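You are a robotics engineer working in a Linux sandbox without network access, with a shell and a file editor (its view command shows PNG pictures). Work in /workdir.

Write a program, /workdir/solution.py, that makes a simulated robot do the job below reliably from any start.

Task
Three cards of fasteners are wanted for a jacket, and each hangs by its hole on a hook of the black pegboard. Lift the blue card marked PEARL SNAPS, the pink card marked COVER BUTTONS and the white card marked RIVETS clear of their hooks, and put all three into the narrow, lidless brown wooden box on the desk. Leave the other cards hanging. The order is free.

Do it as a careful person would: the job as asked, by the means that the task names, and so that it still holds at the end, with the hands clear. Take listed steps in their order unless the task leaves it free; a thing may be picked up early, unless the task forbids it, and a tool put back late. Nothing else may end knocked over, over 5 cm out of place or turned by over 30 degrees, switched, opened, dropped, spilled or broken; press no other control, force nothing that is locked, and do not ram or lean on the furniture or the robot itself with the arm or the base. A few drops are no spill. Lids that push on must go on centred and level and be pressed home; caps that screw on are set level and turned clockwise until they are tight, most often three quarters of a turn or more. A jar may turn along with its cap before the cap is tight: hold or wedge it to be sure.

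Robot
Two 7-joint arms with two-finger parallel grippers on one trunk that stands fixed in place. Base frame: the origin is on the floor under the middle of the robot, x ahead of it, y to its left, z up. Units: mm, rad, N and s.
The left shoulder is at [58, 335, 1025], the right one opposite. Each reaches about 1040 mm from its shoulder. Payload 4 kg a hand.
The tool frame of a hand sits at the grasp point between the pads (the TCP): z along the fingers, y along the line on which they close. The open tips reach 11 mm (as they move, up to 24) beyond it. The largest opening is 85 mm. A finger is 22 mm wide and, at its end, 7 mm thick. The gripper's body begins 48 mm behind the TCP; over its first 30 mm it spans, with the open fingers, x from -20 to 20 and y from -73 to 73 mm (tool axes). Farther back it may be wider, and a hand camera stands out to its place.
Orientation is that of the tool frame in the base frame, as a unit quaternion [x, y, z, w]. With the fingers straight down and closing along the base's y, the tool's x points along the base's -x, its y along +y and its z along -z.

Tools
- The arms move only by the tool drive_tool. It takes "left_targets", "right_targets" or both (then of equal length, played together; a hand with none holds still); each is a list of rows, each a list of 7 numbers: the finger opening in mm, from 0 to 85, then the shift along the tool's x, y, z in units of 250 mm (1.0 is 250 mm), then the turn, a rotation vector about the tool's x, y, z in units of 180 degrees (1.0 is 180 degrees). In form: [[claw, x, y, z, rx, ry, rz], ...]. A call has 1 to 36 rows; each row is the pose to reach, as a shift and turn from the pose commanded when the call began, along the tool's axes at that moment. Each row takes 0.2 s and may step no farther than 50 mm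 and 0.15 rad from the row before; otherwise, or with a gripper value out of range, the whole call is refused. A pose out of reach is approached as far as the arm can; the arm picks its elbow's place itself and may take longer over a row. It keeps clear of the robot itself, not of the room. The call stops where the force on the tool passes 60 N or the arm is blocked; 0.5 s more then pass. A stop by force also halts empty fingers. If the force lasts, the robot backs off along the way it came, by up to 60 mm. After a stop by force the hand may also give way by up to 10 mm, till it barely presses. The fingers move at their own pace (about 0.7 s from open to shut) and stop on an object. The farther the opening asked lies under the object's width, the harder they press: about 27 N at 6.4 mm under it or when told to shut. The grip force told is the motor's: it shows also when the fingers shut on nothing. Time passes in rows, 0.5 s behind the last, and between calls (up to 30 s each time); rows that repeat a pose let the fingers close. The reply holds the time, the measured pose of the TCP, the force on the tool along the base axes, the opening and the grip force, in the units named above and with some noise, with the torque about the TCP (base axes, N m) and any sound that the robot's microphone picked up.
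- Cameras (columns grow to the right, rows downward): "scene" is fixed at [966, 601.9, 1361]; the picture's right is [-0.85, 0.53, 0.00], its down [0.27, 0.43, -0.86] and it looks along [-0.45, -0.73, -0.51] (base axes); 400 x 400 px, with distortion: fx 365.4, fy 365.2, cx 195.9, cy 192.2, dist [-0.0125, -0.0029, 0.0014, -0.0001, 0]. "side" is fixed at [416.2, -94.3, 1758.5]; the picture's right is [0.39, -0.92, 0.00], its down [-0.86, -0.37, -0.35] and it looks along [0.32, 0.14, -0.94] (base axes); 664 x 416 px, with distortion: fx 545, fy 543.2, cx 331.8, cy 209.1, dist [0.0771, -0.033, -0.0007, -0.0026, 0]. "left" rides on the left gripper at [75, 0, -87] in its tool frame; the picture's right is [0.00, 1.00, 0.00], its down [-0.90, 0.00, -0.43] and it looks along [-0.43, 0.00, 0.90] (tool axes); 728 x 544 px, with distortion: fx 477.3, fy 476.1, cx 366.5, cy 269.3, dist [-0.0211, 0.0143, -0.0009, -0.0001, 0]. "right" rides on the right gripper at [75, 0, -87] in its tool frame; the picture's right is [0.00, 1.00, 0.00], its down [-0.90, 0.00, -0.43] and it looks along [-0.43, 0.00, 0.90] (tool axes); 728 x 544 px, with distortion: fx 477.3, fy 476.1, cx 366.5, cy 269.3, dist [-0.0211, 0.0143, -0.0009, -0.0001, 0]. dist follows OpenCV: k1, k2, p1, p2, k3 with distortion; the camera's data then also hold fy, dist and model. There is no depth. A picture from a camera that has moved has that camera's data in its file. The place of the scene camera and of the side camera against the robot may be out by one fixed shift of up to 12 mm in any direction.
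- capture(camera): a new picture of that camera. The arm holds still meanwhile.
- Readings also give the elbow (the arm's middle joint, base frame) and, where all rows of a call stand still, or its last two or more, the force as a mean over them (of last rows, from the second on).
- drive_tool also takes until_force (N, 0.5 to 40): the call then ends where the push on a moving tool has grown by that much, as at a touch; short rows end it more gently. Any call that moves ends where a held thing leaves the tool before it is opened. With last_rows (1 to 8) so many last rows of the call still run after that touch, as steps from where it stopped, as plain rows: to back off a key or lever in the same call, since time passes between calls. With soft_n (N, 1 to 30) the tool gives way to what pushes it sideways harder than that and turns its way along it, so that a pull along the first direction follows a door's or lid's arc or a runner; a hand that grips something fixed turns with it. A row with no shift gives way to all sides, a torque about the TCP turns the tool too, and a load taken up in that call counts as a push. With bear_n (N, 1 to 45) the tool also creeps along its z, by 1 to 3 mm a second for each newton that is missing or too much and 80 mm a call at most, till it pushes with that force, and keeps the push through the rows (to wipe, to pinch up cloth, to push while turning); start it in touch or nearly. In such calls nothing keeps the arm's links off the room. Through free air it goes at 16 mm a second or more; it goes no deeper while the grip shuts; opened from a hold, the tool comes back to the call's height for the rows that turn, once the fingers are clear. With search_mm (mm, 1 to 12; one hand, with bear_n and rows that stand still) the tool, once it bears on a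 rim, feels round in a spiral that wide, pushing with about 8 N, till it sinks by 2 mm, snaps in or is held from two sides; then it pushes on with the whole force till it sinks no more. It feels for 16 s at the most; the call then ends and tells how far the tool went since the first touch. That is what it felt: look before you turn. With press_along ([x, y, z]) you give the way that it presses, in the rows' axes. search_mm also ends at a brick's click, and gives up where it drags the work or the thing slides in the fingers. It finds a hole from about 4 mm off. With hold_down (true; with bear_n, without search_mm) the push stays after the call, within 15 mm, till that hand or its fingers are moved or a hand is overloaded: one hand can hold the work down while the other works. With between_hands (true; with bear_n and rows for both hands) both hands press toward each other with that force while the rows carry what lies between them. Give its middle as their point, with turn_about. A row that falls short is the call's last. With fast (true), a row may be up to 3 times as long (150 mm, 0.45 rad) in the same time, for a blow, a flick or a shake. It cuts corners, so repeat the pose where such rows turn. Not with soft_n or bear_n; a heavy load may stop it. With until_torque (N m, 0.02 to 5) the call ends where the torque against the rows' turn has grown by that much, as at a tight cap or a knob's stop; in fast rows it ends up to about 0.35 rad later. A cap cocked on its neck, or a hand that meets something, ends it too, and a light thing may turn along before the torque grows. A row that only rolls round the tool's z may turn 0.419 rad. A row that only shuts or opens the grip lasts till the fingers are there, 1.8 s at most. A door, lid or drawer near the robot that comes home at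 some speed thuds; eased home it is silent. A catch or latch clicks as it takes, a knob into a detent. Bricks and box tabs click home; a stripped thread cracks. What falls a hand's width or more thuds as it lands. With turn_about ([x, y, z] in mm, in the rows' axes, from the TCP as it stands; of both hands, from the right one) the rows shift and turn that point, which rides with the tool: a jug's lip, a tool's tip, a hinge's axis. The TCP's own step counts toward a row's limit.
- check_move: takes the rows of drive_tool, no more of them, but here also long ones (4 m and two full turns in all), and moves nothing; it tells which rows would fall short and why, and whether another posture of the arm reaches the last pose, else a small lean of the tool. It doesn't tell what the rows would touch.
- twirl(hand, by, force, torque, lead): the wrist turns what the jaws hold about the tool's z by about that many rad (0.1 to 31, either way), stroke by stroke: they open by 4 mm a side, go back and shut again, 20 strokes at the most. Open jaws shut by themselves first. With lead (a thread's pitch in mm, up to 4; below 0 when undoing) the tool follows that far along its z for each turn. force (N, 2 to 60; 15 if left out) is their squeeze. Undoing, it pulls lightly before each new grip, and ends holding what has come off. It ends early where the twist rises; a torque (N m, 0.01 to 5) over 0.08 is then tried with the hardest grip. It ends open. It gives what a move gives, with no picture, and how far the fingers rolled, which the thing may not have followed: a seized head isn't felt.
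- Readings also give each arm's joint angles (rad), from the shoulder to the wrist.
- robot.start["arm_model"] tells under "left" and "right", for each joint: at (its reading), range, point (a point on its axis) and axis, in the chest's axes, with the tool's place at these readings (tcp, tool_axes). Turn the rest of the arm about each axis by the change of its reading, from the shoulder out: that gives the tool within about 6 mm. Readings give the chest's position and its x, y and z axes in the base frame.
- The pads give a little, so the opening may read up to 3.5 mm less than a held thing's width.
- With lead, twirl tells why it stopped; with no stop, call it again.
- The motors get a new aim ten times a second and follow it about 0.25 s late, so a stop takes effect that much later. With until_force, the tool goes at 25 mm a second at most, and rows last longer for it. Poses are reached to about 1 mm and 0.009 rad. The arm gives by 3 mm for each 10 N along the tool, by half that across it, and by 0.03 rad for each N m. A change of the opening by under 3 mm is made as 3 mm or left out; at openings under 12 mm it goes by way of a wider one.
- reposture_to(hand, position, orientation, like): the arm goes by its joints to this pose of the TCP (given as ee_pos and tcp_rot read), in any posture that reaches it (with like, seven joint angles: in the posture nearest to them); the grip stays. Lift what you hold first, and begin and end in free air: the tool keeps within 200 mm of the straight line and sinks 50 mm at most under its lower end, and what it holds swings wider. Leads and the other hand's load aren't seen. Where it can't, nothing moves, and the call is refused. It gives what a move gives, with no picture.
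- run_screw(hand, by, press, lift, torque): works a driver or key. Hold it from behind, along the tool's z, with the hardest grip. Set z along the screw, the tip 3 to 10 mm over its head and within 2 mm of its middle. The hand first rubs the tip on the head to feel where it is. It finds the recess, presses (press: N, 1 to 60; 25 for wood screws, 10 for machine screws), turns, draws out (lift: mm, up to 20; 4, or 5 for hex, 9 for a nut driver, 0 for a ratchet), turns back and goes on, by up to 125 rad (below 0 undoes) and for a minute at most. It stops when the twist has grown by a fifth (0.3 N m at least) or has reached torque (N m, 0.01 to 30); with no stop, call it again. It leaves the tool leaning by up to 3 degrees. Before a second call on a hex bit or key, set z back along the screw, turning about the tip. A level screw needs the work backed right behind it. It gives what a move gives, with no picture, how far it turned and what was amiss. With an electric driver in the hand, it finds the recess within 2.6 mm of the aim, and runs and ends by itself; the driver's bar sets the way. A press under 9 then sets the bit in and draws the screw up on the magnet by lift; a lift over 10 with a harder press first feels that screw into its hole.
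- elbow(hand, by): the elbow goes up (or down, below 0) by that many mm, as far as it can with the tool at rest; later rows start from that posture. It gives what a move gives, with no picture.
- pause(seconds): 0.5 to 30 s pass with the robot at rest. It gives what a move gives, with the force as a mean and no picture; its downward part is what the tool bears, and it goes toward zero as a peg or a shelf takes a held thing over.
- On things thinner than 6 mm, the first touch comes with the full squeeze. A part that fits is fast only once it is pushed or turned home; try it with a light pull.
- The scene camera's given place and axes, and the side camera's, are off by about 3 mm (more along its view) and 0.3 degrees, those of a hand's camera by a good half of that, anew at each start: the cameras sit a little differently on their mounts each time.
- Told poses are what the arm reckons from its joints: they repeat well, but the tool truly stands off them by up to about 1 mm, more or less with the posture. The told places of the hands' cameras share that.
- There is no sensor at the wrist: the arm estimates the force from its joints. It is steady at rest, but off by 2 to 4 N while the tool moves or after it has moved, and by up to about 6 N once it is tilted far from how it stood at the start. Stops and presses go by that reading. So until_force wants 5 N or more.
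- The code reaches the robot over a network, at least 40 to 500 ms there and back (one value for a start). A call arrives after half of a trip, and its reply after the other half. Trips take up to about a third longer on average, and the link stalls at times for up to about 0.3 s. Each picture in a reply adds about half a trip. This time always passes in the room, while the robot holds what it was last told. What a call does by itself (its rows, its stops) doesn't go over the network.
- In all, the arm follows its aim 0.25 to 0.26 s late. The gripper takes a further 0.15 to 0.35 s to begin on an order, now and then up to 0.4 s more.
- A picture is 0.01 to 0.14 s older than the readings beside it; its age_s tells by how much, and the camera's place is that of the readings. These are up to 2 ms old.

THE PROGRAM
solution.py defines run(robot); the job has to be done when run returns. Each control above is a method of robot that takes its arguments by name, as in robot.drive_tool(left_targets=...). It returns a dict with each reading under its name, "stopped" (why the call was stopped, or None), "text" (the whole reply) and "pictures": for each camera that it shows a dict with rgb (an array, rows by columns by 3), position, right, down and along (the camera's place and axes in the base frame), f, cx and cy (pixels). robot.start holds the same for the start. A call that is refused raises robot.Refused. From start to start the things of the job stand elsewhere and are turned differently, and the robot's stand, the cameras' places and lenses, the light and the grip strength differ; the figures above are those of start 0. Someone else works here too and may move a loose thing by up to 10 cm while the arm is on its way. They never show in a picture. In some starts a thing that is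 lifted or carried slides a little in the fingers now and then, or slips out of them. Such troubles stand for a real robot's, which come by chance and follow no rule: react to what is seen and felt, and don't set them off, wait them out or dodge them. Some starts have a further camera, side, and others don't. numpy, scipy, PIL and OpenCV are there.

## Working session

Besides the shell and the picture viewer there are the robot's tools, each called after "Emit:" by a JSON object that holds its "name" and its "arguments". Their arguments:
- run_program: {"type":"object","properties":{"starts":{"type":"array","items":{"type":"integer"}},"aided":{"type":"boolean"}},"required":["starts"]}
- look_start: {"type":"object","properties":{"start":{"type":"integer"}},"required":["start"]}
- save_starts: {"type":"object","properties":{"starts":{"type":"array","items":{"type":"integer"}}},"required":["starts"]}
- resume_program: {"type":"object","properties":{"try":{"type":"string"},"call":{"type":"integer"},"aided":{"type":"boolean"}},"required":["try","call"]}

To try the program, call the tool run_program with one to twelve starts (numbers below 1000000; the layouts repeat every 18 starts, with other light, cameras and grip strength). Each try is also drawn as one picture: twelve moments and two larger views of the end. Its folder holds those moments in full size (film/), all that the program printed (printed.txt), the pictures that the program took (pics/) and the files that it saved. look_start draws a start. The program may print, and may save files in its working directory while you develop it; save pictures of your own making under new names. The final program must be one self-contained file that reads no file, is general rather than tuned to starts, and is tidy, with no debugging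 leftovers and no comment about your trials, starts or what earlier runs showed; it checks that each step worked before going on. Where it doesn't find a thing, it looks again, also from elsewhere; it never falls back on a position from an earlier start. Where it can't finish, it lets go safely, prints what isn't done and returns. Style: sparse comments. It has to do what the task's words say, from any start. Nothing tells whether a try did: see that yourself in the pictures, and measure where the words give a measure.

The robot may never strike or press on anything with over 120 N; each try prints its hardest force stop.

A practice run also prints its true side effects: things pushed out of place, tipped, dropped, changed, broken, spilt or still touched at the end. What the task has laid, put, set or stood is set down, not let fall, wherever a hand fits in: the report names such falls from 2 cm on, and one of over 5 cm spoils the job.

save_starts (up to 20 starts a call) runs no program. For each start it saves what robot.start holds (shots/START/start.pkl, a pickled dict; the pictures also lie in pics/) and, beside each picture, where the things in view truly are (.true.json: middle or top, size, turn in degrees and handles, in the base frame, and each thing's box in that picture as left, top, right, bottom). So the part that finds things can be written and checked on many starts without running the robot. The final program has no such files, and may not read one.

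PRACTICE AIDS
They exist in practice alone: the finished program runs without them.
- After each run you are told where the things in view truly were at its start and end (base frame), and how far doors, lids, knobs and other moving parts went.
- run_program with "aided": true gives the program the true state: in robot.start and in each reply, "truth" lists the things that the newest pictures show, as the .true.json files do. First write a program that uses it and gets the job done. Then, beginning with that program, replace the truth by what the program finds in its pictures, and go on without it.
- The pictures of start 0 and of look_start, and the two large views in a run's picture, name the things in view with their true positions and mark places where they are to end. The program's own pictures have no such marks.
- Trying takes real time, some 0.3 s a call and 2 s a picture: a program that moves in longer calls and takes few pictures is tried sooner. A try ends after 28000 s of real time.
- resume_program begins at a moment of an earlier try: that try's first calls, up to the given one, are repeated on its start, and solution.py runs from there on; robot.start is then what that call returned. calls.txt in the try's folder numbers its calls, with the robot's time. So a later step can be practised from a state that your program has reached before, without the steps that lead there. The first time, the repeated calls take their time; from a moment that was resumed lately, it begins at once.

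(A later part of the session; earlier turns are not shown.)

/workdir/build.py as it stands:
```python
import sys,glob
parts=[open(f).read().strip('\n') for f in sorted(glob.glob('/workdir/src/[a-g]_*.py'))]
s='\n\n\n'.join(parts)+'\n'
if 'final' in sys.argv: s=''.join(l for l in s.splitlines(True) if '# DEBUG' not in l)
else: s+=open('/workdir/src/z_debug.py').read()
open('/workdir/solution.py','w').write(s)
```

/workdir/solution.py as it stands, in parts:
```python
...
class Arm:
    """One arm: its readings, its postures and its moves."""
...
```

Emit:
{"name": "run_program", "arguments": {"starts": [2000,2001,2002,2003,2004,2005,2006,2007,2008,2009,2010,2011]}}

```text
start 2000: the program ran to its end; ended at 214 s after 105 calls; force stops 0; side effects: none; picture: runs/031_start2000/film.png
truly, at the start (base frame, mm): notions card middle [713.0, -360.0, 1011.0], turned -135.0 degrees; carved oak box middle [826.0, -74.0, 793.0], turned 49.0 degrees; notions card middle [806.0, -255.0, 1011.0], turned -135.0 degrees; notions card middle [900.0, -150.0, 1012.0], turned -135.0 degrees; notions card middle [416.0, -657.0, 1011.0], turned -135.0 degrees; notions card middle [510.0, -552.0, 1011.0], turned -135.0 degrees; notions card middle [411.0, -651.0, 851.0], turned -135.0 degrees; sewing box lid middle [552.0, 255.0, 872.0], turned to -0.0 degrees (shut 0.0, open 100.0); notions card middle [504.0, -546.0, 852.0], turned -135.0 degrees; sewing machine handwheel middle [664.0, 282.0, 950.0], turned to 0.0 degrees (shut 0.0, open 360.0); sunflower sewing box middle [552.0, 255.0, 810.0], turned 135.0 degrees; notions card middle [603.0, -447.0, 1012.0], turned -135.0 degrees; paint bottle middle [588.0, -467.0, 1189.0], turned -124.0 degrees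; paint bottle middle [619.0, -436.0, 1195.0], turned -131.0 degrees; notions card middle [614.0, -459.0, 851.0], turned -135.0 degrees; sewing machine stitch dial middle [656.0, 398.0, 860.0], turned to 0.0 degrees (shut 0.0, open 120.0)
truly, at the end (base frame, mm): notions card middle [824.0, -75.0, 785.0], turned 139.0 degrees; carved oak box middle [826.0, -74.0, 793.0], turned 49.0 degrees; notions card middle [823.0, -77.0, 789.0], turned 139.0 degrees; notions card middle [824.0, -76.0, 792.0], turned 139.0 degrees; paint bottle middle [807.0, -248.0, 1183.0], turned -139.0 degrees; paint bottle middle [839.0, -216.0, 1183.0], turned -122.0 degrees; paint bottle middle [870.0, -185.0, 1183.0], turned -154.0 degrees; paint bottle middle [775.0, -280.0, 1186.0], turned -143.0 degrees; paint bottle middle [743.0, -312.0, 1186.0], turned -131.0 degrees; sewing machine handwheel middle [664.0, 282.0, 950.0], turned to 0.0 degrees (shut 0.0, open 360.0); paint bottle middle [711.0, -344.0, 1179.0], turned -118.0 degrees; notions card middle [1010.0, -63.0, 1011.0], turned -135.0 degrees; sewing box lid middle [552.0, 255.0, 872.0], turned to -0.0 degrees (shut 0.0, open 100.0); paint bottle middle [651.0, -404.0, 1187.0], turned -125.0 degrees; notions card middle [603.0, -447.0, 1012.0], turned -135.0 degrees; notions card middle [1004.0, -57.0, 851.0], turned -135.0 degrees
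truly, parts that move: sewing box lid turns from 0 (shut) to 100 (open) degrees: -0 at the start, -0 to -0 on the way, -0 at the end; sewing machine handwheel turns from 0 (shut) to 360 (open) degrees: 0 at the start, 0 to 0 on the way, 0 at the end; sewing machine stitch dial turns from 0 (shut) to 120 (open) degrees: 0 at the start, 0 to 0 on the way, 0 at the end; open carton back flap turns from 90 (shut) to -40 (open) degrees: -0 at the start, -0 to -0 on the way, -0 at the end
All three cards are in the box.

start 2001: the program ran to its end; ended at 193 s after 115 calls; force stops 0; side effects: none; picture: runs/031_start2001/film.png
truly, at the start (base frame, mm): notions card middle [678.0, -395.0, 1011.0], turned -135.0 degrees; carved oak box middle [720.0, -50.0, 793.0], turned -43.0 degrees; notions card middle [771.0, -290.0, 1011.0], turned -135.0 degrees; notions card middle [864.0, -185.0, 1012.0], turned -135.0 degrees; sewing box lid middle [516.0, 219.0, 872.0], turned to -0.0 degrees (shut 0.0, open 100.0); sewing machine handwheel middle [629.0, 247.0, 950.0], turned to 0.0 degrees (shut 0.0, open 360.0); sunflower sewing box middle [516.0, 219.0, 810.0], turned 135.0 degrees; paint bottle middle [676.0, -379.0, 1179.0], turned -118.0 degrees; sewing machine stitch dial middle [621.0, 362.0, 860.0], turned to 0.0 degrees (shut 0.0, open 120.0); paint bottle middle [616.0, -439.0, 1187.0], turned -125.0 degrees; paint bottle middle [708.0, -347.0, 1186.0], turned -131.0 degrees; notions card middle [567.0, -482.0, 1012.0], turned -135.0 degrees; paint bottle middle [584.0, -471.0, 1195.0], turned -131.0 degrees; paint bottle middle [740.0, -315.0, 1186.0], turned -143.0 degrees; paint bottle middle [552.0, -503.0, 1189.0], turned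 -124.0 degrees; paint bottle middle [771.0, -284.0, 1183.0], turned -139.0 degrees
truly, at the end (base frame, mm): notions card middle [722.0, -51.0, 785.0], turned -133.0 degrees; carved oak box middle [720.0, -50.0, 793.0], turned -43.0 degrees; notions card middle [720.0, -49.0, 789.0], turned -133.0 degrees; notions card middle [720.0, -49.0, 792.0], turned -133.0 degrees; sewing machine handwheel middle [629.0, 247.0, 950.0], turned to 0.0 degrees (shut 0.0, open 360.0); paint bottle middle [771.0, -284.0, 1183.0], turned -139.0 degrees; paint bottle middle [803.0, -252.0, 1183.0], turned -122.0 degrees; paint bottle middle [740.0, -315.0, 1186.0], turned -143.0 degrees; paint bottle middle [835.0, -220.0, 1183.0], turned -154.0 degrees; paint bottle middle [708.0, -347.0, 1186.0], turned -131.0 degrees; paint bottle middle [676.0, -379.0, 1179.0], turned -118.0 degrees; sewing box lid middle [516.0, 219.0, 872.0], turned to -0.0 degrees (shut 0.0, open 100.0); paint bottle middle [616.0, -439.0, 1187.0], turned -125.0 degrees; notions card middle [975.0, -98.0, 1011.0], turned -135.0 degrees; sewing machine middle [774.0, 392.0, 898.0], turned -135.0 degrees; notions card middle [567.0, -482.0, 1012.0], turned -135.0 degrees
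truly, parts that move: sewing box lid turns from 0 (shut) to 100 (open) degrees: -0 at the start, -0 to -0 on the way, -0 at the end; sewing machine handwheel turns from 0 (shut) to 360 (open) degrees: 0 at the start, 0 to 0 on the way, 0 at the end; sewing machine stitch dial turns from 0 (shut) to 120 (open) degrees: 0 at the start, 0 to 0 on the way, 0 at the end
All three cards are in the box.

start 2002: the program ran to its end; ended at 210 s after 117 calls; force stops 0; side effects: none; picture: runs/031_start2002/film.png
truly, at the start (base frame, mm): notions card middle [642.0, -360.0, 1011.0], turned -135.0 degrees; carved oak box middle [752.0, -26.0, 793.0], turned 110.0 degrees; notions card middle [736.0, -255.0, 1011.0], turned -135.0 degrees; notions card middle [829.0, -150.0, 1012.0], turned -135.0 degrees; notions card middle [345.0, -657.0, 1011.0], turned -135.0 degrees; notions card middle [439.0, -552.0, 1011.0], turned -135.0 degrees; paint bottle middle [517.0, -467.0, 1189.0], turned -124.0 degrees; notions card middle [340.0, -651.0, 851.0], turned -135.0 degrees; sewing machine handwheel middle [594.0, 282.0, 950.0], turned to 0.0 degrees (shut 0.0, open 360.0); sewing box lid middle [481.0, 255.0, 872.0], turned to -0.0 degrees (shut 0.0, open 100.0); notions card middle [532.0, -447.0, 1012.0], turned -135.0 degrees; notions card middle [433.0, -546.0, 852.0], turned -135.0 degrees; paint bottle middle [549.0, -436.0, 1195.0], turned -131.0 degrees; paint bottle middle [581.0, -404.0, 1187.0], turned -125.0 degrees; sunflower sewing box middle [481.0, 255.0, 810.0], turned 135.0 degrees; notions card middle [543.0, -459.0, 851.0], turned -135.0 degrees
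truly, at the end (base frame, mm): notions card middle [752.0, -27.0, 785.0], turned -160.0 degrees; carved oak box middle [752.0, -26.0, 793.0], turned 110.0 degrees; notions card middle [752.0, -27.0, 789.0], turned -160.0 degrees; notions card middle [752.0, -26.0, 792.0], turned -160.0 degrees; paint bottle middle [768.0, -216.0, 1183.0], turned -122.0 degrees; paint bottle middle [800.0, -185.0, 1183.0], turned -154.0 degrees; paint bottle middle [736.0, -248.0, 1183.0], turned -139.0 degrees; sewing machine handwheel middle [594.0, 282.0, 950.0], turned to 0.0 degrees (shut 0.0, open 360.0); paint bottle middle [704.0, -280.0, 1186.0], turned -143.0 degrees; paint bottle middle [672.0, -312.0, 1186.0], turned -131.0 degrees; paint bottle middle [641.0, -344.0, 1179.0], turned -118.0 degrees; notions card middle [939.0, -63.0, 1011.0], turned -135.0 degrees; sewing box lid middle [481.0, 255.0, 872.0], turned to -0.0 degrees (shut 0.0, open 100.0); notions card middle [934.0, -57.0, 851.0], turned -135.0 degrees; paint bottle middle [581.0, -404.0, 1187.0], turned -125.0 degrees; sewing machine middle [739.0, 428.0, 898.0], turned -135.0 degrees
truly, parts that move: sewing machine handwheel turns from 0 (shut) to 360 (open) degrees: 0 at the start, 0 to 0 on the way, 0 at the end; sewing box lid turns from 0 (shut) to 100 (open) degrees: -0 at the start, -0 to -0 on the way, -0 at the end; sewing machine stitch dial turns from 0 (shut) to 120 (open) degrees: 0 at the start, 0 to 0 on the way, 0 at the end; open carton back flap turns from 90 (shut) to -40 (open) degrees: -0 at the start, -0 to -0 on the way, -0 at the end
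All three cards are in the box.

start 2003: the program ran to its end; ended at 228 s after 106 calls; force stops 0; side effects: none; picture: runs/031_start2003/film.png
truly, at the start (base frame, mm): notions card middle [607.0, -324.0, 1011.0], turned -135.0 degrees; carved oak box middle [660.0, -4.0, 793.0], turned 157.0 degrees; notions card middle [700.0, -220.0, 1011.0], turned -135.0 degrees; notions card middle [794.0, -115.0, 1012.0], turned -135.0 degrees; notions card middle [310.0, -621.0, 1011.0], turned -135.0 degrees; sewing machine handwheel middle [558.0, 318.0, 950.0], turned to 0.0 degrees (shut 0.0, open 360.0); notions card middle [403.0, -517.0, 1011.0], turned -135.0 degrees; sewing box lid middle [445.0, 290.0, 872.0], turned to -0.0 degrees (shut 0.0, open 100.0); paint bottle middle [482.0, -432.0, 1189.0], turned -124.0 degrees; notions card middle [497.0, -412.0, 1012.0], turned -135.0 degrees; paint bottle middle [513.0, -400.0, 1195.0], turned -131.0 degrees; sunflower sewing box middle [445.0, 290.0, 810.0], turned 135.0 degrees; notions card middle [304.0, -616.0, 851.0], turned -135.0 degrees; sewing machine stitch dial middle [550.0, 433.0, 860.0], turned to 0.0 degrees (shut 0.0, open 120.0); notions card middle [398.0, -511.0, 852.0], turned -135.0 degrees; paint bottle middle [545.0, -368.0, 1187.0], turned -125.0 degrees
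truly, at the end (base frame, mm): notions card middle [661.0, -5.0, 785.0], turned -113.0 degrees; carved oak box middle [660.0, -4.0, 793.0], turned 157.0 degrees; notions card middle [661.0, -5.0, 789.0], turned -113.0 degrees; notions card middle [660.0, -4.0, 792.0], turned -113.0 degrees; sewing machine handwheel middle [558.0, 318.0, 950.0], turned to 0.0 degrees (shut 0.0, open 360.0); paint bottle middle [701.0, -213.0, 1183.0], turned -139.0 degrees; paint bottle middle [733.0, -181.0, 1183.0], turned -122.0 degrees; paint bottle middle [669.0, -245.0, 1186.0], turned -143.0 degrees; paint bottle middle [637.0, -276.0, 1186.0], turned -131.0 degrees; paint bottle middle [764.0, -149.0, 1183.0], turned -154.0 degrees; paint bottle middle [605.0, -308.0, 1179.0], turned -118.0 degrees; paint bottle middle [545.0, -368.0, 1187.0], turned -125.0 degrees; sewing box lid middle [445.0, 290.0, 872.0], turned to -0.0 degrees (shut 0.0, open 100.0); notions card middle [497.0, -412.0, 1012.0], turned -135.0 degrees; notions card middle [904.0, -27.0, 1011.0], turned -135.0 degrees; sewing machine middle [704.0, 463.0, 898.0], turned -135.0 degrees
truly, parts that move: sewing machine handwheel turns from 0 (shut) to 360 (open) degrees: 0 at the start, 0 to 0 on the way, 0 at the end; sewing box lid turns from 0 (shut) to 100 (open) degrees: -0 at the start, -0 to -0 on the way, -0 at the end; sewing machine stitch dial turns from 0 (shut) to 120 (open) degrees: 0 at the start, 0 to 0 on the way, 0 at the end
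All three cards are in the box.

start 2004: the program ran to its end; ended at 204 s after 117 calls; force stops 0; side effects: none; picture: runs/031_start2004/film.png
truly, at the start (base frame, mm): notions card middle [678.0, -324.0, 1011.0], turned -135.0 degrees; carved oak box middle [739.0, -32.0, 793.0], turned 131.0 degrees; notions card middle [771.0, -220.0, 1011.0], turned -135.0 degrees; notions card middle [864.0, -115.0, 1012.0], turned -135.0 degrees; notions card middle [381.0, -621.0, 1011.0], turned -135.0 degrees; notions card middle [474.0, -517.0, 1011.0], turned -135.0 degrees; notions card middle [375.0, -616.0, 851.0], turned -135.0 degrees; notions card middle [468.0, -511.0, 852.0], turned -135.0 degrees; sewing box lid middle [516.0, 290.0, 872.0], turned to -0.0 degrees (shut 0.0, open 100.0); sewing machine handwheel middle [629.0, 318.0, 950.0], turned to 0.0 degrees (shut 0.0, open 360.0); paint bottle middle [552.0, -432.0, 1189.0], turned -124.0 degrees; notions card middle [567.0, -412.0, 1012.0], turned -135.0 degrees; paint bottle middle [584.0, -400.0, 1195.0], turned -131.0 degrees; sunflower sewing box middle [516.0, 290.0, 810.0], turned 135.0 degrees; notions card middle [579.0, -423.0, 851.0], turned -135.0 degrees; paint bottle middle [616.0, -368.0, 1187.0], turned -125.0 degrees
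truly, at the end (base frame, mm): notions card middle [737.0, -30.0, 785.0], turned -139.0 degrees; carved oak box middle [739.0, -32.0, 793.0], turned 131.0 degrees; notions card middle [736.0, -29.0, 789.0], turned -139.0 degrees; notions card middle [737.0, -29.0, 792.0], turned -139.0 degrees; paint bottle middle [771.0, -213.0, 1183.0], turned -139.0 degrees; paint bottle middle [740.0, -245.0, 1186.0], turned -143.0 degrees; sewing machine handwheel middle [629.0, 318.0, 950.0], turned to 0.0 degrees (shut 0.0, open 360.0); paint bottle middle [803.0, -181.0, 1183.0], turned -122.0 degrees; paint bottle middle [708.0, -276.0, 1186.0], turned -131.0 degrees; paint bottle middle [835.0, -149.0, 1183.0], turned -154.0 degrees; paint bottle middle [676.0, -308.0, 1179.0], turned -118.0 degrees; paint bottle middle [616.0, -368.0, 1187.0], turned -125.0 degrees; sewing box lid middle [516.0, 290.0, 872.0], turned to -0.0 degrees (shut 0.0, open 100.0); notions card middle [567.0, -412.0, 1012.0], turned -135.0 degrees; paint bottle middle [584.0, -400.0, 1195.0], turned -131.0 degrees; notions card middle [975.0, -27.0, 1011.0], turned -135.0 degrees
truly, parts that move: sewing box lid turns from 0 (shut) to 100 (open) degrees: -0 at the start, -0 to -0 on the way, -0 at the end; sewing machine handwheel turns from 0 (shut) to 360 (open) degrees: 0 at the start, 0 to 0 on the way, 0 at the end; sewing machine stitch dial turns from 0 (shut) to 120 (open) degrees: 0 at the start, 0 to 0 on the way, 0 at the end; open carton back flap turns from 90 (shut) to -40 (open) degrees: -0 at the start, -0 to -0 on the way, -0 at the end
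All three cards are in the box.

start 2005: the program ran to its end; ended at 192 s after 114 calls; force stops 0; side effects: none; picture: runs/031_start2005/film.png
truly, at the start (base frame, mm): notions card middle [607.0, -324.0, 1011.0], turned -135.0 degrees; carved oak box middle [729.0, -39.0, 793.0], turned 83.0 degrees; notions card middle [700.0, -220.0, 1011.0], turned -135.0 degrees; notions card middle [794.0, -115.0, 1012.0], turned -135.0 degrees; notions card middle [310.0, -621.0, 1011.0], turned -135.0 degrees; notions card middle [403.0, -517.0, 1011.0], turned -135.0 degrees; sewing machine handwheel middle [558.0, 318.0, 950.0], turned to 0.0 degrees (shut 0.0, open 360.0); sewing box lid middle [445.0, 290.0, 872.0], turned to -0.0 degrees (shut 0.0, open 100.0); paint bottle middle [482.0, -432.0, 1189.0], turned -124.0 degrees; notions card middle [304.0, -616.0, 851.0], turned -135.0 degrees; notions card middle [497.0, -412.0, 1012.0], turned -135.0 degrees; paint bottle middle [513.0, -400.0, 1195.0], turned -131.0 degrees; notions card middle [398.0, -511.0, 852.0], turned -135.0 degrees; sunflower sewing box middle [445.0, 290.0, 810.0], turned 135.0 degrees; paint bottle middle [545.0, -368.0, 1187.0], turned -125.0 degrees; sewing machine stitch dial middle [550.0, 433.0, 860.0], turned to 0.0 degrees (shut 0.0, open 120.0)
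truly, at the end (base frame, mm): notions card middle [728.0, -49.0, 785.0], turned 173.0 degrees; carved oak box middle [729.0, -39.0, 793.0], turned 83.0 degrees; notions card middle [730.0, -30.0, 789.0], turned 173.0 degrees; notions card middle [728.0, -50.0, 792.0], turned 173.0 degrees; paint bottle middle [701.0, -213.0, 1183.0], turned -139.0 degrees; paint bottle middle [733.0, -181.0, 1183.0], turned -122.0 degrees; paint bottle middle [764.0, -149.0, 1183.0], turned -154.0 degrees; paint bottle middle [669.0, -245.0, 1186.0], turned -143.0 degrees; paint bottle middle [637.0, -276.0, 1186.0], turned -131.0 degrees; sewing machine handwheel middle [558.0, 318.0, 950.0], turned to 0.0 degrees (shut 0.0, open 360.0); paint bottle middle [605.0, -308.0, 1179.0], turned -118.0 degrees; notions card middle [904.0, -27.0, 1011.0], turned -135.0 degrees; paint bottle middle [545.0, -368.0, 1187.0], turned -125.0 degrees; notions card middle [497.0, -412.0, 1012.0], turned -135.0 degrees; sewing box lid middle [445.0, 290.0, 872.0], turned to -0.0 degrees (shut 0.0, open 100.0); notions card middle [898.0, -22.0, 851.0], turned -135.0 degrees
truly, parts that move: sewing machine handwheel turns from 0 (shut) to 360 (open) degrees: 0 at the start, 0 to 0 on the way, 0 at the end; sewing box lid turns from 0 (shut) to 100 (open) degrees: -0 at the start, -0 to -0 on the way, -0 at the end; sewing machine stitch dial turns from 0 (shut) to 120 (open) degrees: 0 at the start, 0 to 0 on the way, 0 at the end
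All three cards are in the box.

start 2006: the program ran to its end; ended at 240 s after 115 calls; force stops 0; side effects: none; picture: runs/031_start2006/film.png
truly, at the start (base frame, mm): notions card middle [642.0, -360.0, 1011.0], turned -135.0 degrees; carved oak box middle [654.0, 2.0, 793.0], turned 120.0 degrees; notions card middle [736.0, -255.0, 1011.0], turned -135.0 degrees; notions card middle [829.0, -150.0, 1012.0], turned -135.0 degrees; notions card middle [345.0, -657.0, 1011.0], turned -135.0 degrees; notions card middle [439.0, -552.0, 1011.0], turned -135.0 degrees; paint bottle middle [517.0, -467.0, 1189.0], turned -124.0 degrees; notions card middle [340.0, -651.0, 851.0], turned -135.0 degrees; notions card middle [532.0, -447.0, 1012.0], turned -135.0 degrees; notions card middle [433.0, -546.0, 852.0], turned -135.0 degrees; paint bottle middle [549.0, -436.0, 1195.0], turned -131.0 degrees; paint bottle middle [581.0, -404.0, 1187.0], turned -125.0 degrees; sewing box lid middle [481.0, 255.0, 872.0], turned to -0.0 degrees (shut 0.0, open 100.0); sewing machine handwheel middle [594.0, 282.0, 950.0], turned to 0.0 degrees (shut 0.0, open 360.0); notions card middle [543.0, -459.0, 851.0], turned -135.0 degrees; sunflower sewing box middle [481.0, 255.0, 810.0], turned 135.0 degrees
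truly, at the end (base frame, mm): notions card middle [655.0, 1.0, 785.0], turned -150.0 degrees; carved oak box middle [654.0, 2.0, 793.0], turned 120.0 degrees; notions card middle [652.0, 5.0, 789.0], turned -150.0 degrees; notions card middle [652.0, 6.0, 792.0], turned -150.0 degrees; sewing machine handwheel middle [594.0, 282.0, 950.0], turned to 0.0 degrees (shut 0.0, open 360.0); paint bottle middle [736.0, -248.0, 1183.0], turned -139.0 degrees; paint bottle middle [768.0, -216.0, 1183.0], turned -122.0 degrees; paint bottle middle [704.0, -280.0, 1186.0], turned -143.0 degrees; paint bottle middle [672.0, -312.0, 1186.0], turned -131.0 degrees; paint bottle middle [800.0, -185.0, 1183.0], turned -154.0 degrees; sewing box lid middle [481.0, 255.0, 872.0], turned to -0.0 degrees (shut 0.0, open 100.0); paint bottle middle [641.0, -344.0, 1179.0], turned -118.0 degrees; sewing machine middle [739.0, 428.0, 898.0], turned -135.0 degrees; paint bottle middle [581.0, -404.0, 1187.0], turned -125.0 degrees; notions card middle [532.0, -447.0, 1012.0], turned -135.0 degrees; notions card middle [939.0, -63.0, 1011.0], turned -135.0 degrees
truly, parts that move: sewing box lid turns from 0 (shut) to 100 (open) degrees: -0 at the start, -0 to -0 on the way, -0 at the end; sewing machine handwheel turns from 0 (shut) to 360 (open) degrees: 0 at the start, 0 to 0 on the way, 0 at the end; sewing machine stitch dial turns from 0 (shut) to 120 (open) degrees: 0 at the start, 0 to 0 on the way, 0 at the end
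All three cards are in the box.

start 2007: the program ran to its end; ended at 208 s after 113 calls; force stops 0; side effects: none; picture: runs/031_start2007/film.png
truly, at the start (base frame, mm): notions card middle [678.0, -395.0, 1011.0], turned -135.0 degrees; carved oak box middle [689.0, -23.0, 793.0], turned 162.0 degrees; notions card middle [771.0, -290.0, 1011.0], turned -135.0 degrees; notions card middle [864.0, -185.0, 1012.0], turned -135.0 degrees; notions card middle [381.0, -692.0, 1011.0], turned -135.0 degrees; notions card middle [474.0, -587.0, 1011.0], turned -135.0 degrees; notions card middle [375.0, -686.0, 851.0], turned -135.0 degrees; paint bottle middle [552.0, -503.0, 1189.0], turned -124.0 degrees; sewing box lid middle [516.0, 219.0, 872.0], turned to -0.0 degrees (shut 0.0, open 100.0); sewing machine handwheel middle [629.0, 247.0, 950.0], turned to 0.0 degrees (shut 0.0, open 360.0); notions card middle [567.0, -482.0, 1012.0], turned -135.0 degrees; notions card middle [468.0, -581.0, 852.0], turned -135.0 degrees; paint bottle middle [584.0, -471.0, 1195.0], turned -131.0 degrees; sunflower sewing box middle [516.0, 219.0, 810.0], turned 135.0 degrees; paint bottle middle [616.0, -439.0, 1187.0], turned -125.0 degrees; notions card middle [579.0, -494.0, 851.0], turned -135.0 degrees
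truly, at the end (base frame, mm): notions card middle [684.0, -21.0, 785.0], turned 72.0 degrees; carved oak box middle [689.0, -23.0, 793.0], turned 162.0 degrees; notions card middle [684.0, -21.0, 789.0], turned 72.0 degrees; notions card middle [683.0, -21.0, 792.0], turned 72.0 degrees; sewing machine handwheel middle [629.0, 247.0, 950.0], turned to 0.0 degrees (shut 0.0, open 360.0); paint bottle middle [771.0, -284.0, 1183.0], turned -139.0 degrees; paint bottle middle [803.0, -252.0, 1183.0], turned -122.0 degrees; paint bottle middle [740.0, -315.0, 1186.0], turned -143.0 degrees; paint bottle middle [835.0, -220.0, 1183.0], turned -154.0 degrees; sewing box lid middle [516.0, 219.0, 872.0], turned to -0.0 degrees (shut 0.0, open 100.0); paint bottle middle [708.0, -347.0, 1186.0], turned -131.0 degrees; sewing machine stitch dial middle [621.0, 362.0, 860.0], turned to 0.0 degrees (shut 0.0, open 120.0); paint bottle middle [676.0, -379.0, 1179.0], turned -118.0 degrees; sewing machine middle [774.0, 392.0, 898.0], turned -135.0 degrees; sunflower sewing box middle [516.0, 219.0, 810.0], turned 135.0 degrees; paint bottle middle [616.0, -439.0, 1187.0], turned -125.0 degrees
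truly, parts that move: sewing box lid turns from 0 (shut) to 100 (open) degrees: -0 at the start, -0 to -0 on the way, -0 at the end; sewing machine handwheel turns from 0 (shut) to 360 (open) degrees: 0 at the start, 0 to 0 on the way, 0 at the end; sewing machine stitch dial turns from 0 (shut) to 120 (open) degrees: 0 at the start, 0 to 0 on the way, 0 at the end; sewing machine power switch slides from 0 (shut) to 20 (open) mm: 0 at the start, 0 to 0 on the way, 0 at the end
All three cards are in the box.

start 2008: the program ran to its end; ended at 344 s after 293 calls; force stops 0; side effects: none; picture: runs/031_start2008/film.png
truly, at the start (base frame, mm): notions card middle [642.0, -360.0, 1011.0], turned -135.0 degrees; carved oak box middle [788.0, -125.0, 793.0], turned 45.0 degrees; notions card middle [736.0, -255.0, 1011.0], turned -135.0 degrees; notions card middle [829.0, -150.0, 1012.0], turned -135.0 degrees; paint bottle middle [549.0, -436.0, 1195.0], turned -131.0 degrees; paint bottle middle [517.0, -467.0, 1189.0], turned -124.0 degrees; paint bottle middle [581.0, -404.0, 1187.0], turned -125.0 degrees; notions card middle [532.0, -447.0, 1012.0], turned -135.0 degrees; paint bottle middle [641.0, -344.0, 1179.0], turned -118.0 degrees; paint bottle middle [672.0, -312.0, 1186.0], turned -131.0 degrees; notions card middle [439.0, -552.0, 1011.0], turned -135.0 degrees; sewing box lid middle [481.0, 255.0, 872.0], turned to -0.0 degrees (shut 0.0, open 100.0); paint bottle middle [704.0, -280.0, 1186.0], turned -143.0 degrees; sewing machine handwheel middle [594.0, 282.0, 950.0], turned to 0.0 degrees (shut 0.0, open 360.0); paint bottle middle [736.0, -248.0, 1183.0], turned -139.0 degrees; notions card middle [543.0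, -459.0, 851.0], turned -135.0 degrees
truly, at the end (base frame, mm): notions card middle [642.0, -360.0, 1011.0], turned -135.0 degrees; carved oak box middle [788.0, -125.0, 793.0], turned 45.0 degrees; notions card middle [736.0, -255.0, 1011.0], turned -135.0 degrees; notions card middle [829.0, -150.0, 1012.0], turned -135.0 degrees; paint bottle middle [736.0, -248.0, 1183.0], turned -139.0 degrees; paint bottle middle [768.0, -216.0, 1183.0], turned -122.0 degrees; paint bottle middle [704.0, -280.0, 1186.0], turned -143.0 degrees; paint bottle middle [800.0, -185.0, 1183.0], turned -154.0 degrees; paint bottle middle [672.0, -312.0, 1186.0], turned -131.0 degrees; sewing machine handwheel middle [594.0, 282.0, 950.0], turned to 0.0 degrees (shut 0.0, open 360.0); paint bottle middle [641.0, -344.0, 1179.0], turned -118.0 degrees; notions card middle [939.0, -63.0, 1011.0], turned -135.0 degrees; paint bottle middle [581.0, -404.0, 1187.0], turned -125.0 degrees; notions card middle [532.0, -447.0, 1012.0], turned -135.0 degrees; sewing box lid middle [481.0, 255.0, 872.0], turned to -0.0 degrees (shut 0.0, open 100.0); paint bottle middle [549.0, -436.0, 1195.0], turned -131.0 degrees
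truly, parts that move: sewing box lid turns from 0 (shut) to 100 (open) degrees: -0 at the start, -0 to -0 on the way, -0 at the end; sewing machine handwheel turns from 0 (shut) to 360 (open) degrees: 0 at the start, 0 to 0 on the way, 0 at the end; sewing machine stitch dial turns from 0 (shut) to 120 (open) degrees: 0 at the start, 0 to 0 on the way, 0 at the end
PEARL SNAPS: it is not seen in the box or on the desk
COVER BUTTONS: it is not seen in the box or on the desk
RIVETS: it is not seen in the box or on the desk
Not in the box: PEARL SNAPS, COVER BUTTONS, RIVETS

start 2009: the program ran to its end; ended at 197 s after 113 calls; force stops 0; side effects: none; picture: runs/031_start2009/film.png
truly, at the start (base frame, mm): notions card middle [642.0, -360.0, 1011.0], turned -135.0 degrees; carved oak box middle [709.0, -45.0, 793.0], turned -40.0 degrees; notions card middle [736.0, -255.0, 1011.0], turned -135.0 degrees; notions card middle [829.0, -150.0, 1012.0], turned -135.0 degrees; notions card middle [345.0, -657.0, 1011.0], turned -135.0 degrees; notions card middle [439.0, -552.0, 1011.0], turned -135.0 degrees; notions card middle [340.0, -651.0, 851.0], turned -135.0 degrees; notions card middle [433.0, -546.0, 852.0], turned -135.0 degrees; sewing machine handwheel middle [594.0, 282.0, 950.0], turned to 0.0 degrees (shut 0.0, open 360.0); sewing box lid middle [481.0, 255.0, 872.0], turned to -0.0 degrees (shut 0.0, open 100.0); notions card middle [532.0, -447.0, 1012.0], turned -135.0 degrees; paint bottle middle [517.0, -467.0, 1189.0], turned -124.0 degrees; paint bottle middle [549.0, -436.0, 1195.0], turned -131.0 degrees; sunflower sewing box middle [481.0, 255.0, 810.0], turned 135.0 degrees; notions card middle [543.0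, -459.0, 851.0], turned -135.0 degrees; paint bottle middle [581.0, -404.0, 1187.0], turned -125.0 degrees
truly, at the end (base frame, mm): notions card middle [710.0, -46.0, 785.0], turned -129.0 degrees; carved oak box middle [708.0, -45.0, 793.0], turned -40.0 degrees; notions card middle [710.0, -46.0, 789.0], turned -129.0 degrees; notions card middle [711.0, -48.0, 792.0], turned -129.0 degrees; sewing machine handwheel middle [594.0, 282.0, 950.0], turned to 0.0 degrees (shut 0.0, open 360.0); paint bottle middle [736.0, -248.0, 1183.0], turned -139.0 degrees; paint bottle middle [768.0, -216.0, 1183.0], turned -122.0 degrees; paint bottle middle [704.0, -280.0, 1186.0], turned -143.0 degrees; paint bottle middle [800.0, -185.0, 1183.0], turned -154.0 degrees; paint bottle middle [672.0, -312.0, 1186.0], turned -131.0 degrees; paint bottle middle [641.0, -344.0, 1179.0], turned -118.0 degrees; sewing box lid middle [481.0, 255.0, 872.0], turned to -0.0 degrees (shut 0.0, open 100.0); paint bottle middle [581.0, -404.0, 1187.0], turned -125.0 degrees; notions card middle [939.0, -63.0, 1011.0], turned -135.0 degrees; notions card middle [532.0, -447.0, 1012.0], turned -135.0 degrees; sewing machine middle [739.0, 428.0, 898.0], turned -135.0 degrees
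truly, parts that move: sewing machine handwheel turns from 0 (shut) to 360 (open) degrees: 0 at the start, 0 to 0 on the way, 0 at the end; sewing box lid turns from 0 (shut) to 100 (open) degrees: -0 at the start, -0 to -0 on the way, -0 at the end; sewing machine stitch dial turns from 0 (shut) to 120 (open) degrees: 0 at the start, 0 to 0 on the way, 0 at the end; sewing machine power switch slides from 0 (shut) to 20 (open) mm: 0 at the start, 0 to 0 on the way, 0 at the end; open carton back flap turns from 90 (shut) to -40 (open) degrees: -0 at the start, -0 to -0 on the way, -0 at the end
All three cards are in the box.

start 2010: the program ran to its end; ended at 219 s after 106 calls; force stops 0; side effects: none; picture: runs/031_start2010/film.png
truly, at the start (base frame, mm): notions card middle [642.0, -360.0, 1011.0], turned -135.0 degrees; carved oak box middle [733.0, -40.0, 793.0], turned -159.0 degrees; notions card middle [736.0, -255.0, 1011.0], turned -135.0 degrees; notions card middle [829.0, -150.0, 1012.0], turned -135.0 degrees; notions card middle [345.0, -657.0, 1011.0], turned -135.0 degrees; notions card middle [439.0, -552.0, 1011.0], turned -135.0 degrees; paint bottle middle [517.0, -467.0, 1189.0], turned -124.0 degrees; sewing machine handwheel middle [594.0, 282.0, 950.0], turned to 0.0 degrees (shut 0.0, open 360.0); sewing box lid middle [481.0, 255.0, 872.0], turned to -0.0 degrees (shut 0.0, open 100.0); notions card middle [532.0, -447.0, 1012.0], turned -135.0 degrees; notions card middle [340.0, -651.0, 851.0], turned -135.0 degrees; paint bottle middle [549.0, -436.0, 1195.0], turned -131.0 degrees; notions card middle [433.0, -546.0, 852.0], turned -135.0 degrees; sunflower sewing box middle [481.0, 255.0,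 810.0], turned 135.0 degrees; paint bottle middle [581.0, -404.0, 1187.0], turned -125.0 degrees; sewing machine stitch dial middle [585.0, 398.0, 860.0], turned to 0.0 degrees (shut 0.0, open 120.0)
truly, at the end (base frame, mm): notions card middle [732.0, -40.0, 785.0], turned 111.0 degrees; carved oak box middle [733.0, -40.0, 793.0], turned -159.0 degrees; notions card middle [731.0, -40.0, 789.0], turned 111.0 degrees; notions card middle [731.0, -40.0, 792.0], turned 111.0 degrees; sewing machine handwheel middle [594.0, 282.0, 950.0], turned to 0.0 degrees (shut 0.0, open 360.0); paint bottle middle [768.0, -216.0, 1183.0], turned -122.0 degrees; paint bottle middle [736.0, -248.0, 1183.0], turned -139.0 degrees; paint bottle middle [800.0, -185.0, 1183.0], turned -154.0 degrees; paint bottle middle [704.0, -280.0, 1186.0], turned -143.0 degrees; paint bottle middle [672.0, -312.0, 1186.0], turned -131.0 degrees; paint bottle middle [641.0, -344.0, 1179.0], turned -118.0 degrees; notions card middle [939.0, -63.0, 1011.0], turned -135.0 degrees; sewing box lid middle [481.0, 255.0, 872.0], turned to -0.0 degrees (shut 0.0, open 100.0); paint bottle middle [581.0, -404.0, 1187.0], turned -125.0 degrees; sewing machine middle [739.0, 428.0, 898.0], turned -135.0 degrees; notions card middle [532.0, -447.0, 1012.0], turned -135.0 degrees
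truly, parts that move: sewing machine handwheel turns from 0 (shut) to 360 (open) degrees: 0 at the start, 0 to 0 on the way, 0 at the end; sewing box lid turns from 0 (shut) to 100 (open) degrees: -0 at the start, -0 to -0 on the way, -0 at the end; sewing machine stitch dial turns from 0 (shut) to 120 (open) degrees: 0 at the start, 0 to 0 on the way, 0 at the end; open carton back flap turns from 90 (shut) to -40 (open) degrees: -0 at the start, -0 to -0 on the way, -0 at the end
All three cards are in the box.

start 2011: the program ran to its end; ended at 201 s after 112 calls; force stops 0; side effects: none; picture: runs/031_start2011/film.png
truly, at the start (base frame, mm): notions card middle [713.0, -360.0, 1011.0], turned -135.0 degrees; carved oak box middle [754.0, 39.0, 793.0], turned 102.0 degrees; notions card middle [806.0, -255.0, 1011.0], turned -135.0 degrees; notions card middle [900.0, -150.0, 1012.0], turned -135.0 degrees; sewing box lid middle [552.0, 255.0, 872.0], turned to -0.0 degrees (shut 0.0, open 100.0); sewing machine handwheel middle [664.0, 282.0, 950.0], turned to 0.0 degrees (shut 0.0, open 360.0); sunflower sewing box middle [552.0, 255.0, 810.0], turned 135.0 degrees; paint bottle middle [651.0, -404.0, 1187.0], turned -125.0 degrees; paint bottle middle [711.0, -344.0, 1179.0], turned -118.0 degrees; notions card middle [603.0, -447.0, 1012.0], turned -135.0 degrees; paint bottle middle [619.0, -436.0, 1195.0], turned -131.0 degrees; paint bottle middle [743.0, -312.0, 1186.0], turned -131.0 degrees; paint bottle middle [588.0, -467.0, 1189.0], turned -124.0 degrees; paint bottle middle [775.0, -280.0, 1186.0], turned -143.0 degrees; paint bottle middle [807.0, -248.0, 1183.0], turned -139.0 degrees; notions card middle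 [510.0, -552.0, 1011.0], turned -135.0 degrees
truly, at the end (base frame, mm): notions card middle [753.0, 46.0, 785.0], turned -168.0 degrees; carved oak box middle [754.0, 39.0, 793.0], turned 102.0 degrees; notions card middle [754.0, 40.0, 789.0], turned -168.0 degrees; notions card middle [754.0, 40.0, 792.0], turned -168.0 degrees; sewing machine handwheel middle [664.0, 282.0, 950.0], turned to 0.0 degrees (shut 0.0, open 360.0); paint bottle middle [839.0, -216.0, 1183.0], turned -122.0 degrees; paint bottle middle [807.0, -248.0, 1183.0], turned -139.0 degrees; paint bottle middle [870.0, -185.0, 1183.0], turned -154.0 degrees; sewing box lid middle [552.0, 255.0, 872.0], turned to -0.0 degrees (shut 0.0, open 100.0); paint bottle middle [775.0, -280.0, 1186.0], turned -143.0 degrees; paint bottle middle [743.0, -312.0, 1186.0], turned -131.0 degrees; paint bottle middle [711.0, -344.0, 1179.0], turned -118.0 degrees; notions card middle [1010.0, -63.0, 1011.0], turned -135.0 degrees; sunflower sewing box middle [552.0, 255.0, 810.0], turned 135.0 degrees; sewing machine cord middle [894.0, 103.0, 769.0]; sewing machine middle [810.0, 428.0, 898.0], turned -135.0 degrees
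truly, parts that move: sewing box lid turns from 0 (shut) to 100 (open) degrees: -0 at the start, -0 to -0 on the way, -0 at the end; sewing machine handwheel turns from 0 (shut) to 360 (open) degrees: 0 at the start, 0 to 0 on the way, 0 at the end; open carton back flap turns from 90 (shut) to -40 (open) degrees: -0 at the start, -0 to -0 on the way, -0 at the end
All three cards are in the box.
```

```bash
cd /workdir; ls runs/031_start2008 runs/031_start2008/pics | head -120; head -60 runs/031_start2008/calls.txt | cut -c1-200
```

```text
runs/031_start2008:
calls.txt
film
film.png
pics
printed.txt
solution.py

runs/031_start2008/pics:
000_left.json
000_left.png
000_right.json
000_right.png
000_scene.json
000_scene.png
000_side.json
000_side.png
006_left.json
006_left.png
016_left.json
016_left.png
018_right.json
018_right.png
075_right.json
075_right.png
079_right.json
079_right.png
082_right.json
082_right.png
086_right.json
086_right.png
089_right.json
089_right.png
093_right.json
093_right.png
099_left.json
099_left.png
100_right.json
100_right.png
105_right.json
105_right.png
108_right.json
108_right.png
112_right.json
112_right.png
115_right.json
115_right.png
119_right.json
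119_right.png
122_right.json
122_right.png
127_left.json
127_left.png
128_right.json
128_right.png
182_right.json
182_right.png
186_right.json
186_right.png
189_right.json
189_right.png
192_right.json
192_right.png
197_right.json
197_right.png
200_right.json
200_right.png
205_left.json
205_left.png
206_right.json
206_right.png
210_right.json
210_right.png
215_right.json
215_right.png
218_right.json
218_right.png
221_right.json
221_right.png
224_right.json
224_right.png
228_right.json
228_right.png
232_left.json
232_left.png
233_right.json
233_right.png
285_right.json
285_right.png
288_right.json
288_right.png
291_right.json
291_right.png
295_right.json
295_right.png
298_right.json
298_right.png
301_right.json
301_right.png
306_left.json
306_left.png
307_right.json
307_right.png
311_right.json
311_right.png
314_right.json
314_right.png
317_right.json
317_right.png
321_right.json
321_right.png
324_right.json
324_right.png
327_right.json
327_right.png
331_left.json
331_left.png
332_right.json
332_right.png
1 1.3 s drive_tool
2 3.2 s drive_tool
3 5.0 s drive_tool
4 7.0 s drive_tool
5 7.1 s capture
6 11.7 s drive_tool
7 15.6 s drive_tool
8 16.7 s elbow
9 18.9 s drive_tool
10 20.6 s elbow
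11 22.9 s drive_tool
12 23.9 s elbow
13 24.0 s capture
14 24.3 s capture
15 26.6 s drive_tool
16 29.1 s drive_tool
17 30.2 s elbow
18 32.3 s drive_tool
19 33.6 s elbow
20 35.7 s drive_tool
21 36.5 s drive_tool
22 37.4 s drive_tool
23 38.2 s drive_tool
24 39.1 s drive_tool
25 39.9 s drive_tool
26 40.8 s drive_tool
27 41.6 s drive_tool
28 42.5 s drive_tool
29 43.3 s drive_tool
30 44.1 s drive_tool
31 45.0 s drive_tool
32 45.8 s drive_tool
33 46.7 s drive_tool
34 47.5 s drive_tool
35 48.4 s drive_tool
36 49.3 s drive_tool
37 50.1 s drive_tool
38 50.9 s drive_tool
39 51.8 s drive_tool
40 52.6 s drive_tool
41 53.5 s drive_tool
42 54.3 s drive_tool
43 55.2 s drive_tool
44 56.0 s drive_tool
45 56.9 s drive_tool
46 57.7 s drive_tool
47 58.6 s drive_tool
48 59.4 s drive_tool
49 60.2 s drive_tool
50 61.1 s drive_tool
51 61.9 s drive_tool
52 62.8 s drive_tool
53 63.6 s drive_tool
54 64.5 s drive_tool
55 65.3 s drive_tool
56 67.8 s drive_tool
57 69.9 s elbow
58 72.0 s drive_tool
59 73.5 s elbow
60 75.5 s drive_tool
```

View /workdir/runs/031_start2008/film.png

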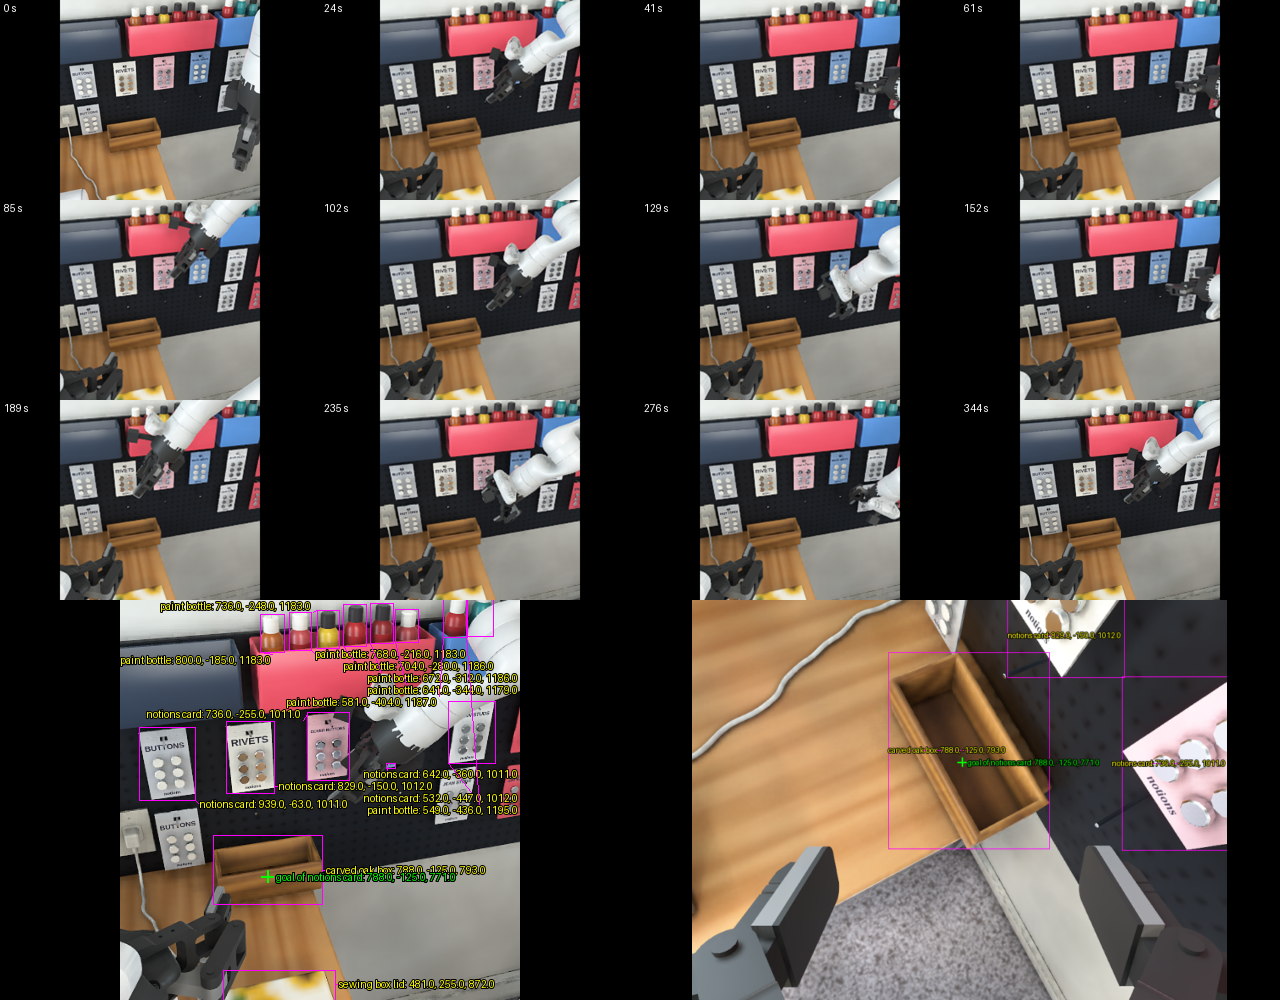

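```bash
cd /workdir; python3 build.py; cat >> solution.py <<'E'

_d0 = Arm.play
_N = [0]
def _p(self, path, gaps, **o):
    _N[0] += 1
    if _N[0] > 22: raise SystemExit
    return _d0(self, path, gaps, **o)
Arm.play = _p
_run0 = run
def run(robot):
    try: _run0(robot)
    except SystemExit: pass
E
cat src/z_debug.py | head -20; cat dev/lg.sh
```

```text
import time as _time
_T = {}
def trace(*a):
    with np.printoptions(precision=2, suppress=True, linewidth=250):
        print('%4.0f' % _time.process_time(), *[round(float(x), 2) if isinstance(x, (float, np.floating)) else x for x in a], file=open('log.txt', 'a'))
def note_truth(job, reply):
    _T.pop('card', None)
    _T['cards'] = []
    _T['all'] = reply.get('truth', [])
    import json; print(json.dumps({'cam': list(reply['pictures']), 'truth': _T['all']}, default=lambda o: np.asarray(o).tolist()), file=open('truth.jsonl', 'a'))
    for t in reply.get('truth', []):
        if t['name'] == 'carved oak box':
            b = Pose(np.array(t['centre']) + [0, 0, .5], turn(UP, t['yaw']))
            if 'box' in _T and box_moved(b, _T['box']) > 2: trace('   TRUE BOX MOVED', _T['box'].p, b.p, box_moved(b, _T['box']))
            _T['box'] = b
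        if t['name'] == 'notions card':
            _T['cards'].append(np.array(t['centre']))
    trace('pic', list(reply['pictures']), list(reply) if 'k' not in _T else ''); _T['k'] = 1
#!/bin/bash
grep -v -E '^ *[0-9]+ (right|left|pic) ' runs/$1/log.txt | sed -e "s/array//g; s/  */ /g" | cut -c1-${2:-150}
```

Emit:
{"name": "run_program", "arguments": {"starts": [2008], "aided": true}}

```text
start 2008: the program ran to its end; ended at 43 s after 29 calls; force stops 0; side effects: none; picture: runs/032_start2008/film.png
truly, at the start (base frame, mm): notions card middle [642.0, -360.0, 1011.0], turned -135.0 degrees; carved oak box middle [788.0, -125.0, 793.0], turned 45.0 degrees; notions card middle [736.0, -255.0, 1011.0], turned -135.0 degrees; notions card middle [829.0, -150.0, 1012.0], turned -135.0 degrees; paint bottle middle [549.0, -436.0, 1195.0], turned -131.0 degrees; paint bottle middle [517.0, -467.0, 1189.0], turned -124.0 degrees; paint bottle middle [581.0, -404.0, 1187.0], turned -125.0 degrees; notions card middle [532.0, -447.0, 1012.0], turned -135.0 degrees; paint bottle middle [641.0, -344.0, 1179.0], turned -118.0 degrees; paint bottle middle [672.0, -312.0, 1186.0], turned -131.0 degrees; notions card middle [439.0, -552.0, 1011.0], turned -135.0 degrees; sewing box lid middle [481.0, 255.0, 872.0], turned to -0.0 degrees (shut 0.0, open 100.0); paint bottle middle [704.0, -280.0, 1186.0], turned -143.0 degrees; sewing machine handwheel middle [594.0, 282.0, 950.0], turned to 0.0 degrees (shut 0.0, open 360.0); paint bottle middle [736.0, -248.0, 1183.0], turned -139.0 degrees; notions card middle [543.0, -459.0, 851.0], turned -135.0 degrees
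truly, at the end (base frame, mm): notions card middle [642.0, -360.0, 1011.0], turned -135.0 degrees; carved oak box middle [788.0, -125.0, 793.0], turned 45.0 degrees; notions card middle [736.0, -255.0, 1011.0], turned -135.0 degrees; notions card middle [829.0, -150.0, 1012.0], turned -135.0 degrees; paint bottle middle [641.0, -344.0, 1179.0], turned -118.0 degrees; notions card middle [532.0, -447.0, 1012.0], turned -135.0 degrees; paint bottle middle [581.0, -404.0, 1187.0], turned -125.0 degrees; paint bottle middle [672.0, -312.0, 1186.0], turned -131.0 degrees; paint bottle middle [549.0, -436.0, 1195.0], turned -131.0 degrees; sewing machine handwheel middle [594.0, 282.0, 950.0], turned to 0.0 degrees (shut 0.0, open 360.0); paint bottle middle [704.0, -280.0, 1186.0], turned -143.0 degrees; paint bottle middle [517.0, -467.0, 1189.0], turned -124.0 degrees; paint bottle middle [736.0, -248.0, 1183.0], turned -139.0 degrees; paint bottle middle [768.0, -216.0, 1183.0], turned -122.0 degrees; notions card middle [543.0, -459.0, 851.0], turned -135.0 degrees; notions card middle [439.0, -552.0, 1011.0], turned -135.0 degrees
truly, parts that move: sewing box lid turns from 0 (shut) to 100 (open) degrees: -0 at the start, -0 to -0 on the way, -0 at the end; sewing machine handwheel turns from 0 (shut) to 360 (open) degrees: 0 at the start, 0 to 0 on the way, 0 at the end; sewing machine stitch dial turns from 0 (shut) to 120 (open) degrees: 0 at the start, 0 to 0 on the way, 0 at the end
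```

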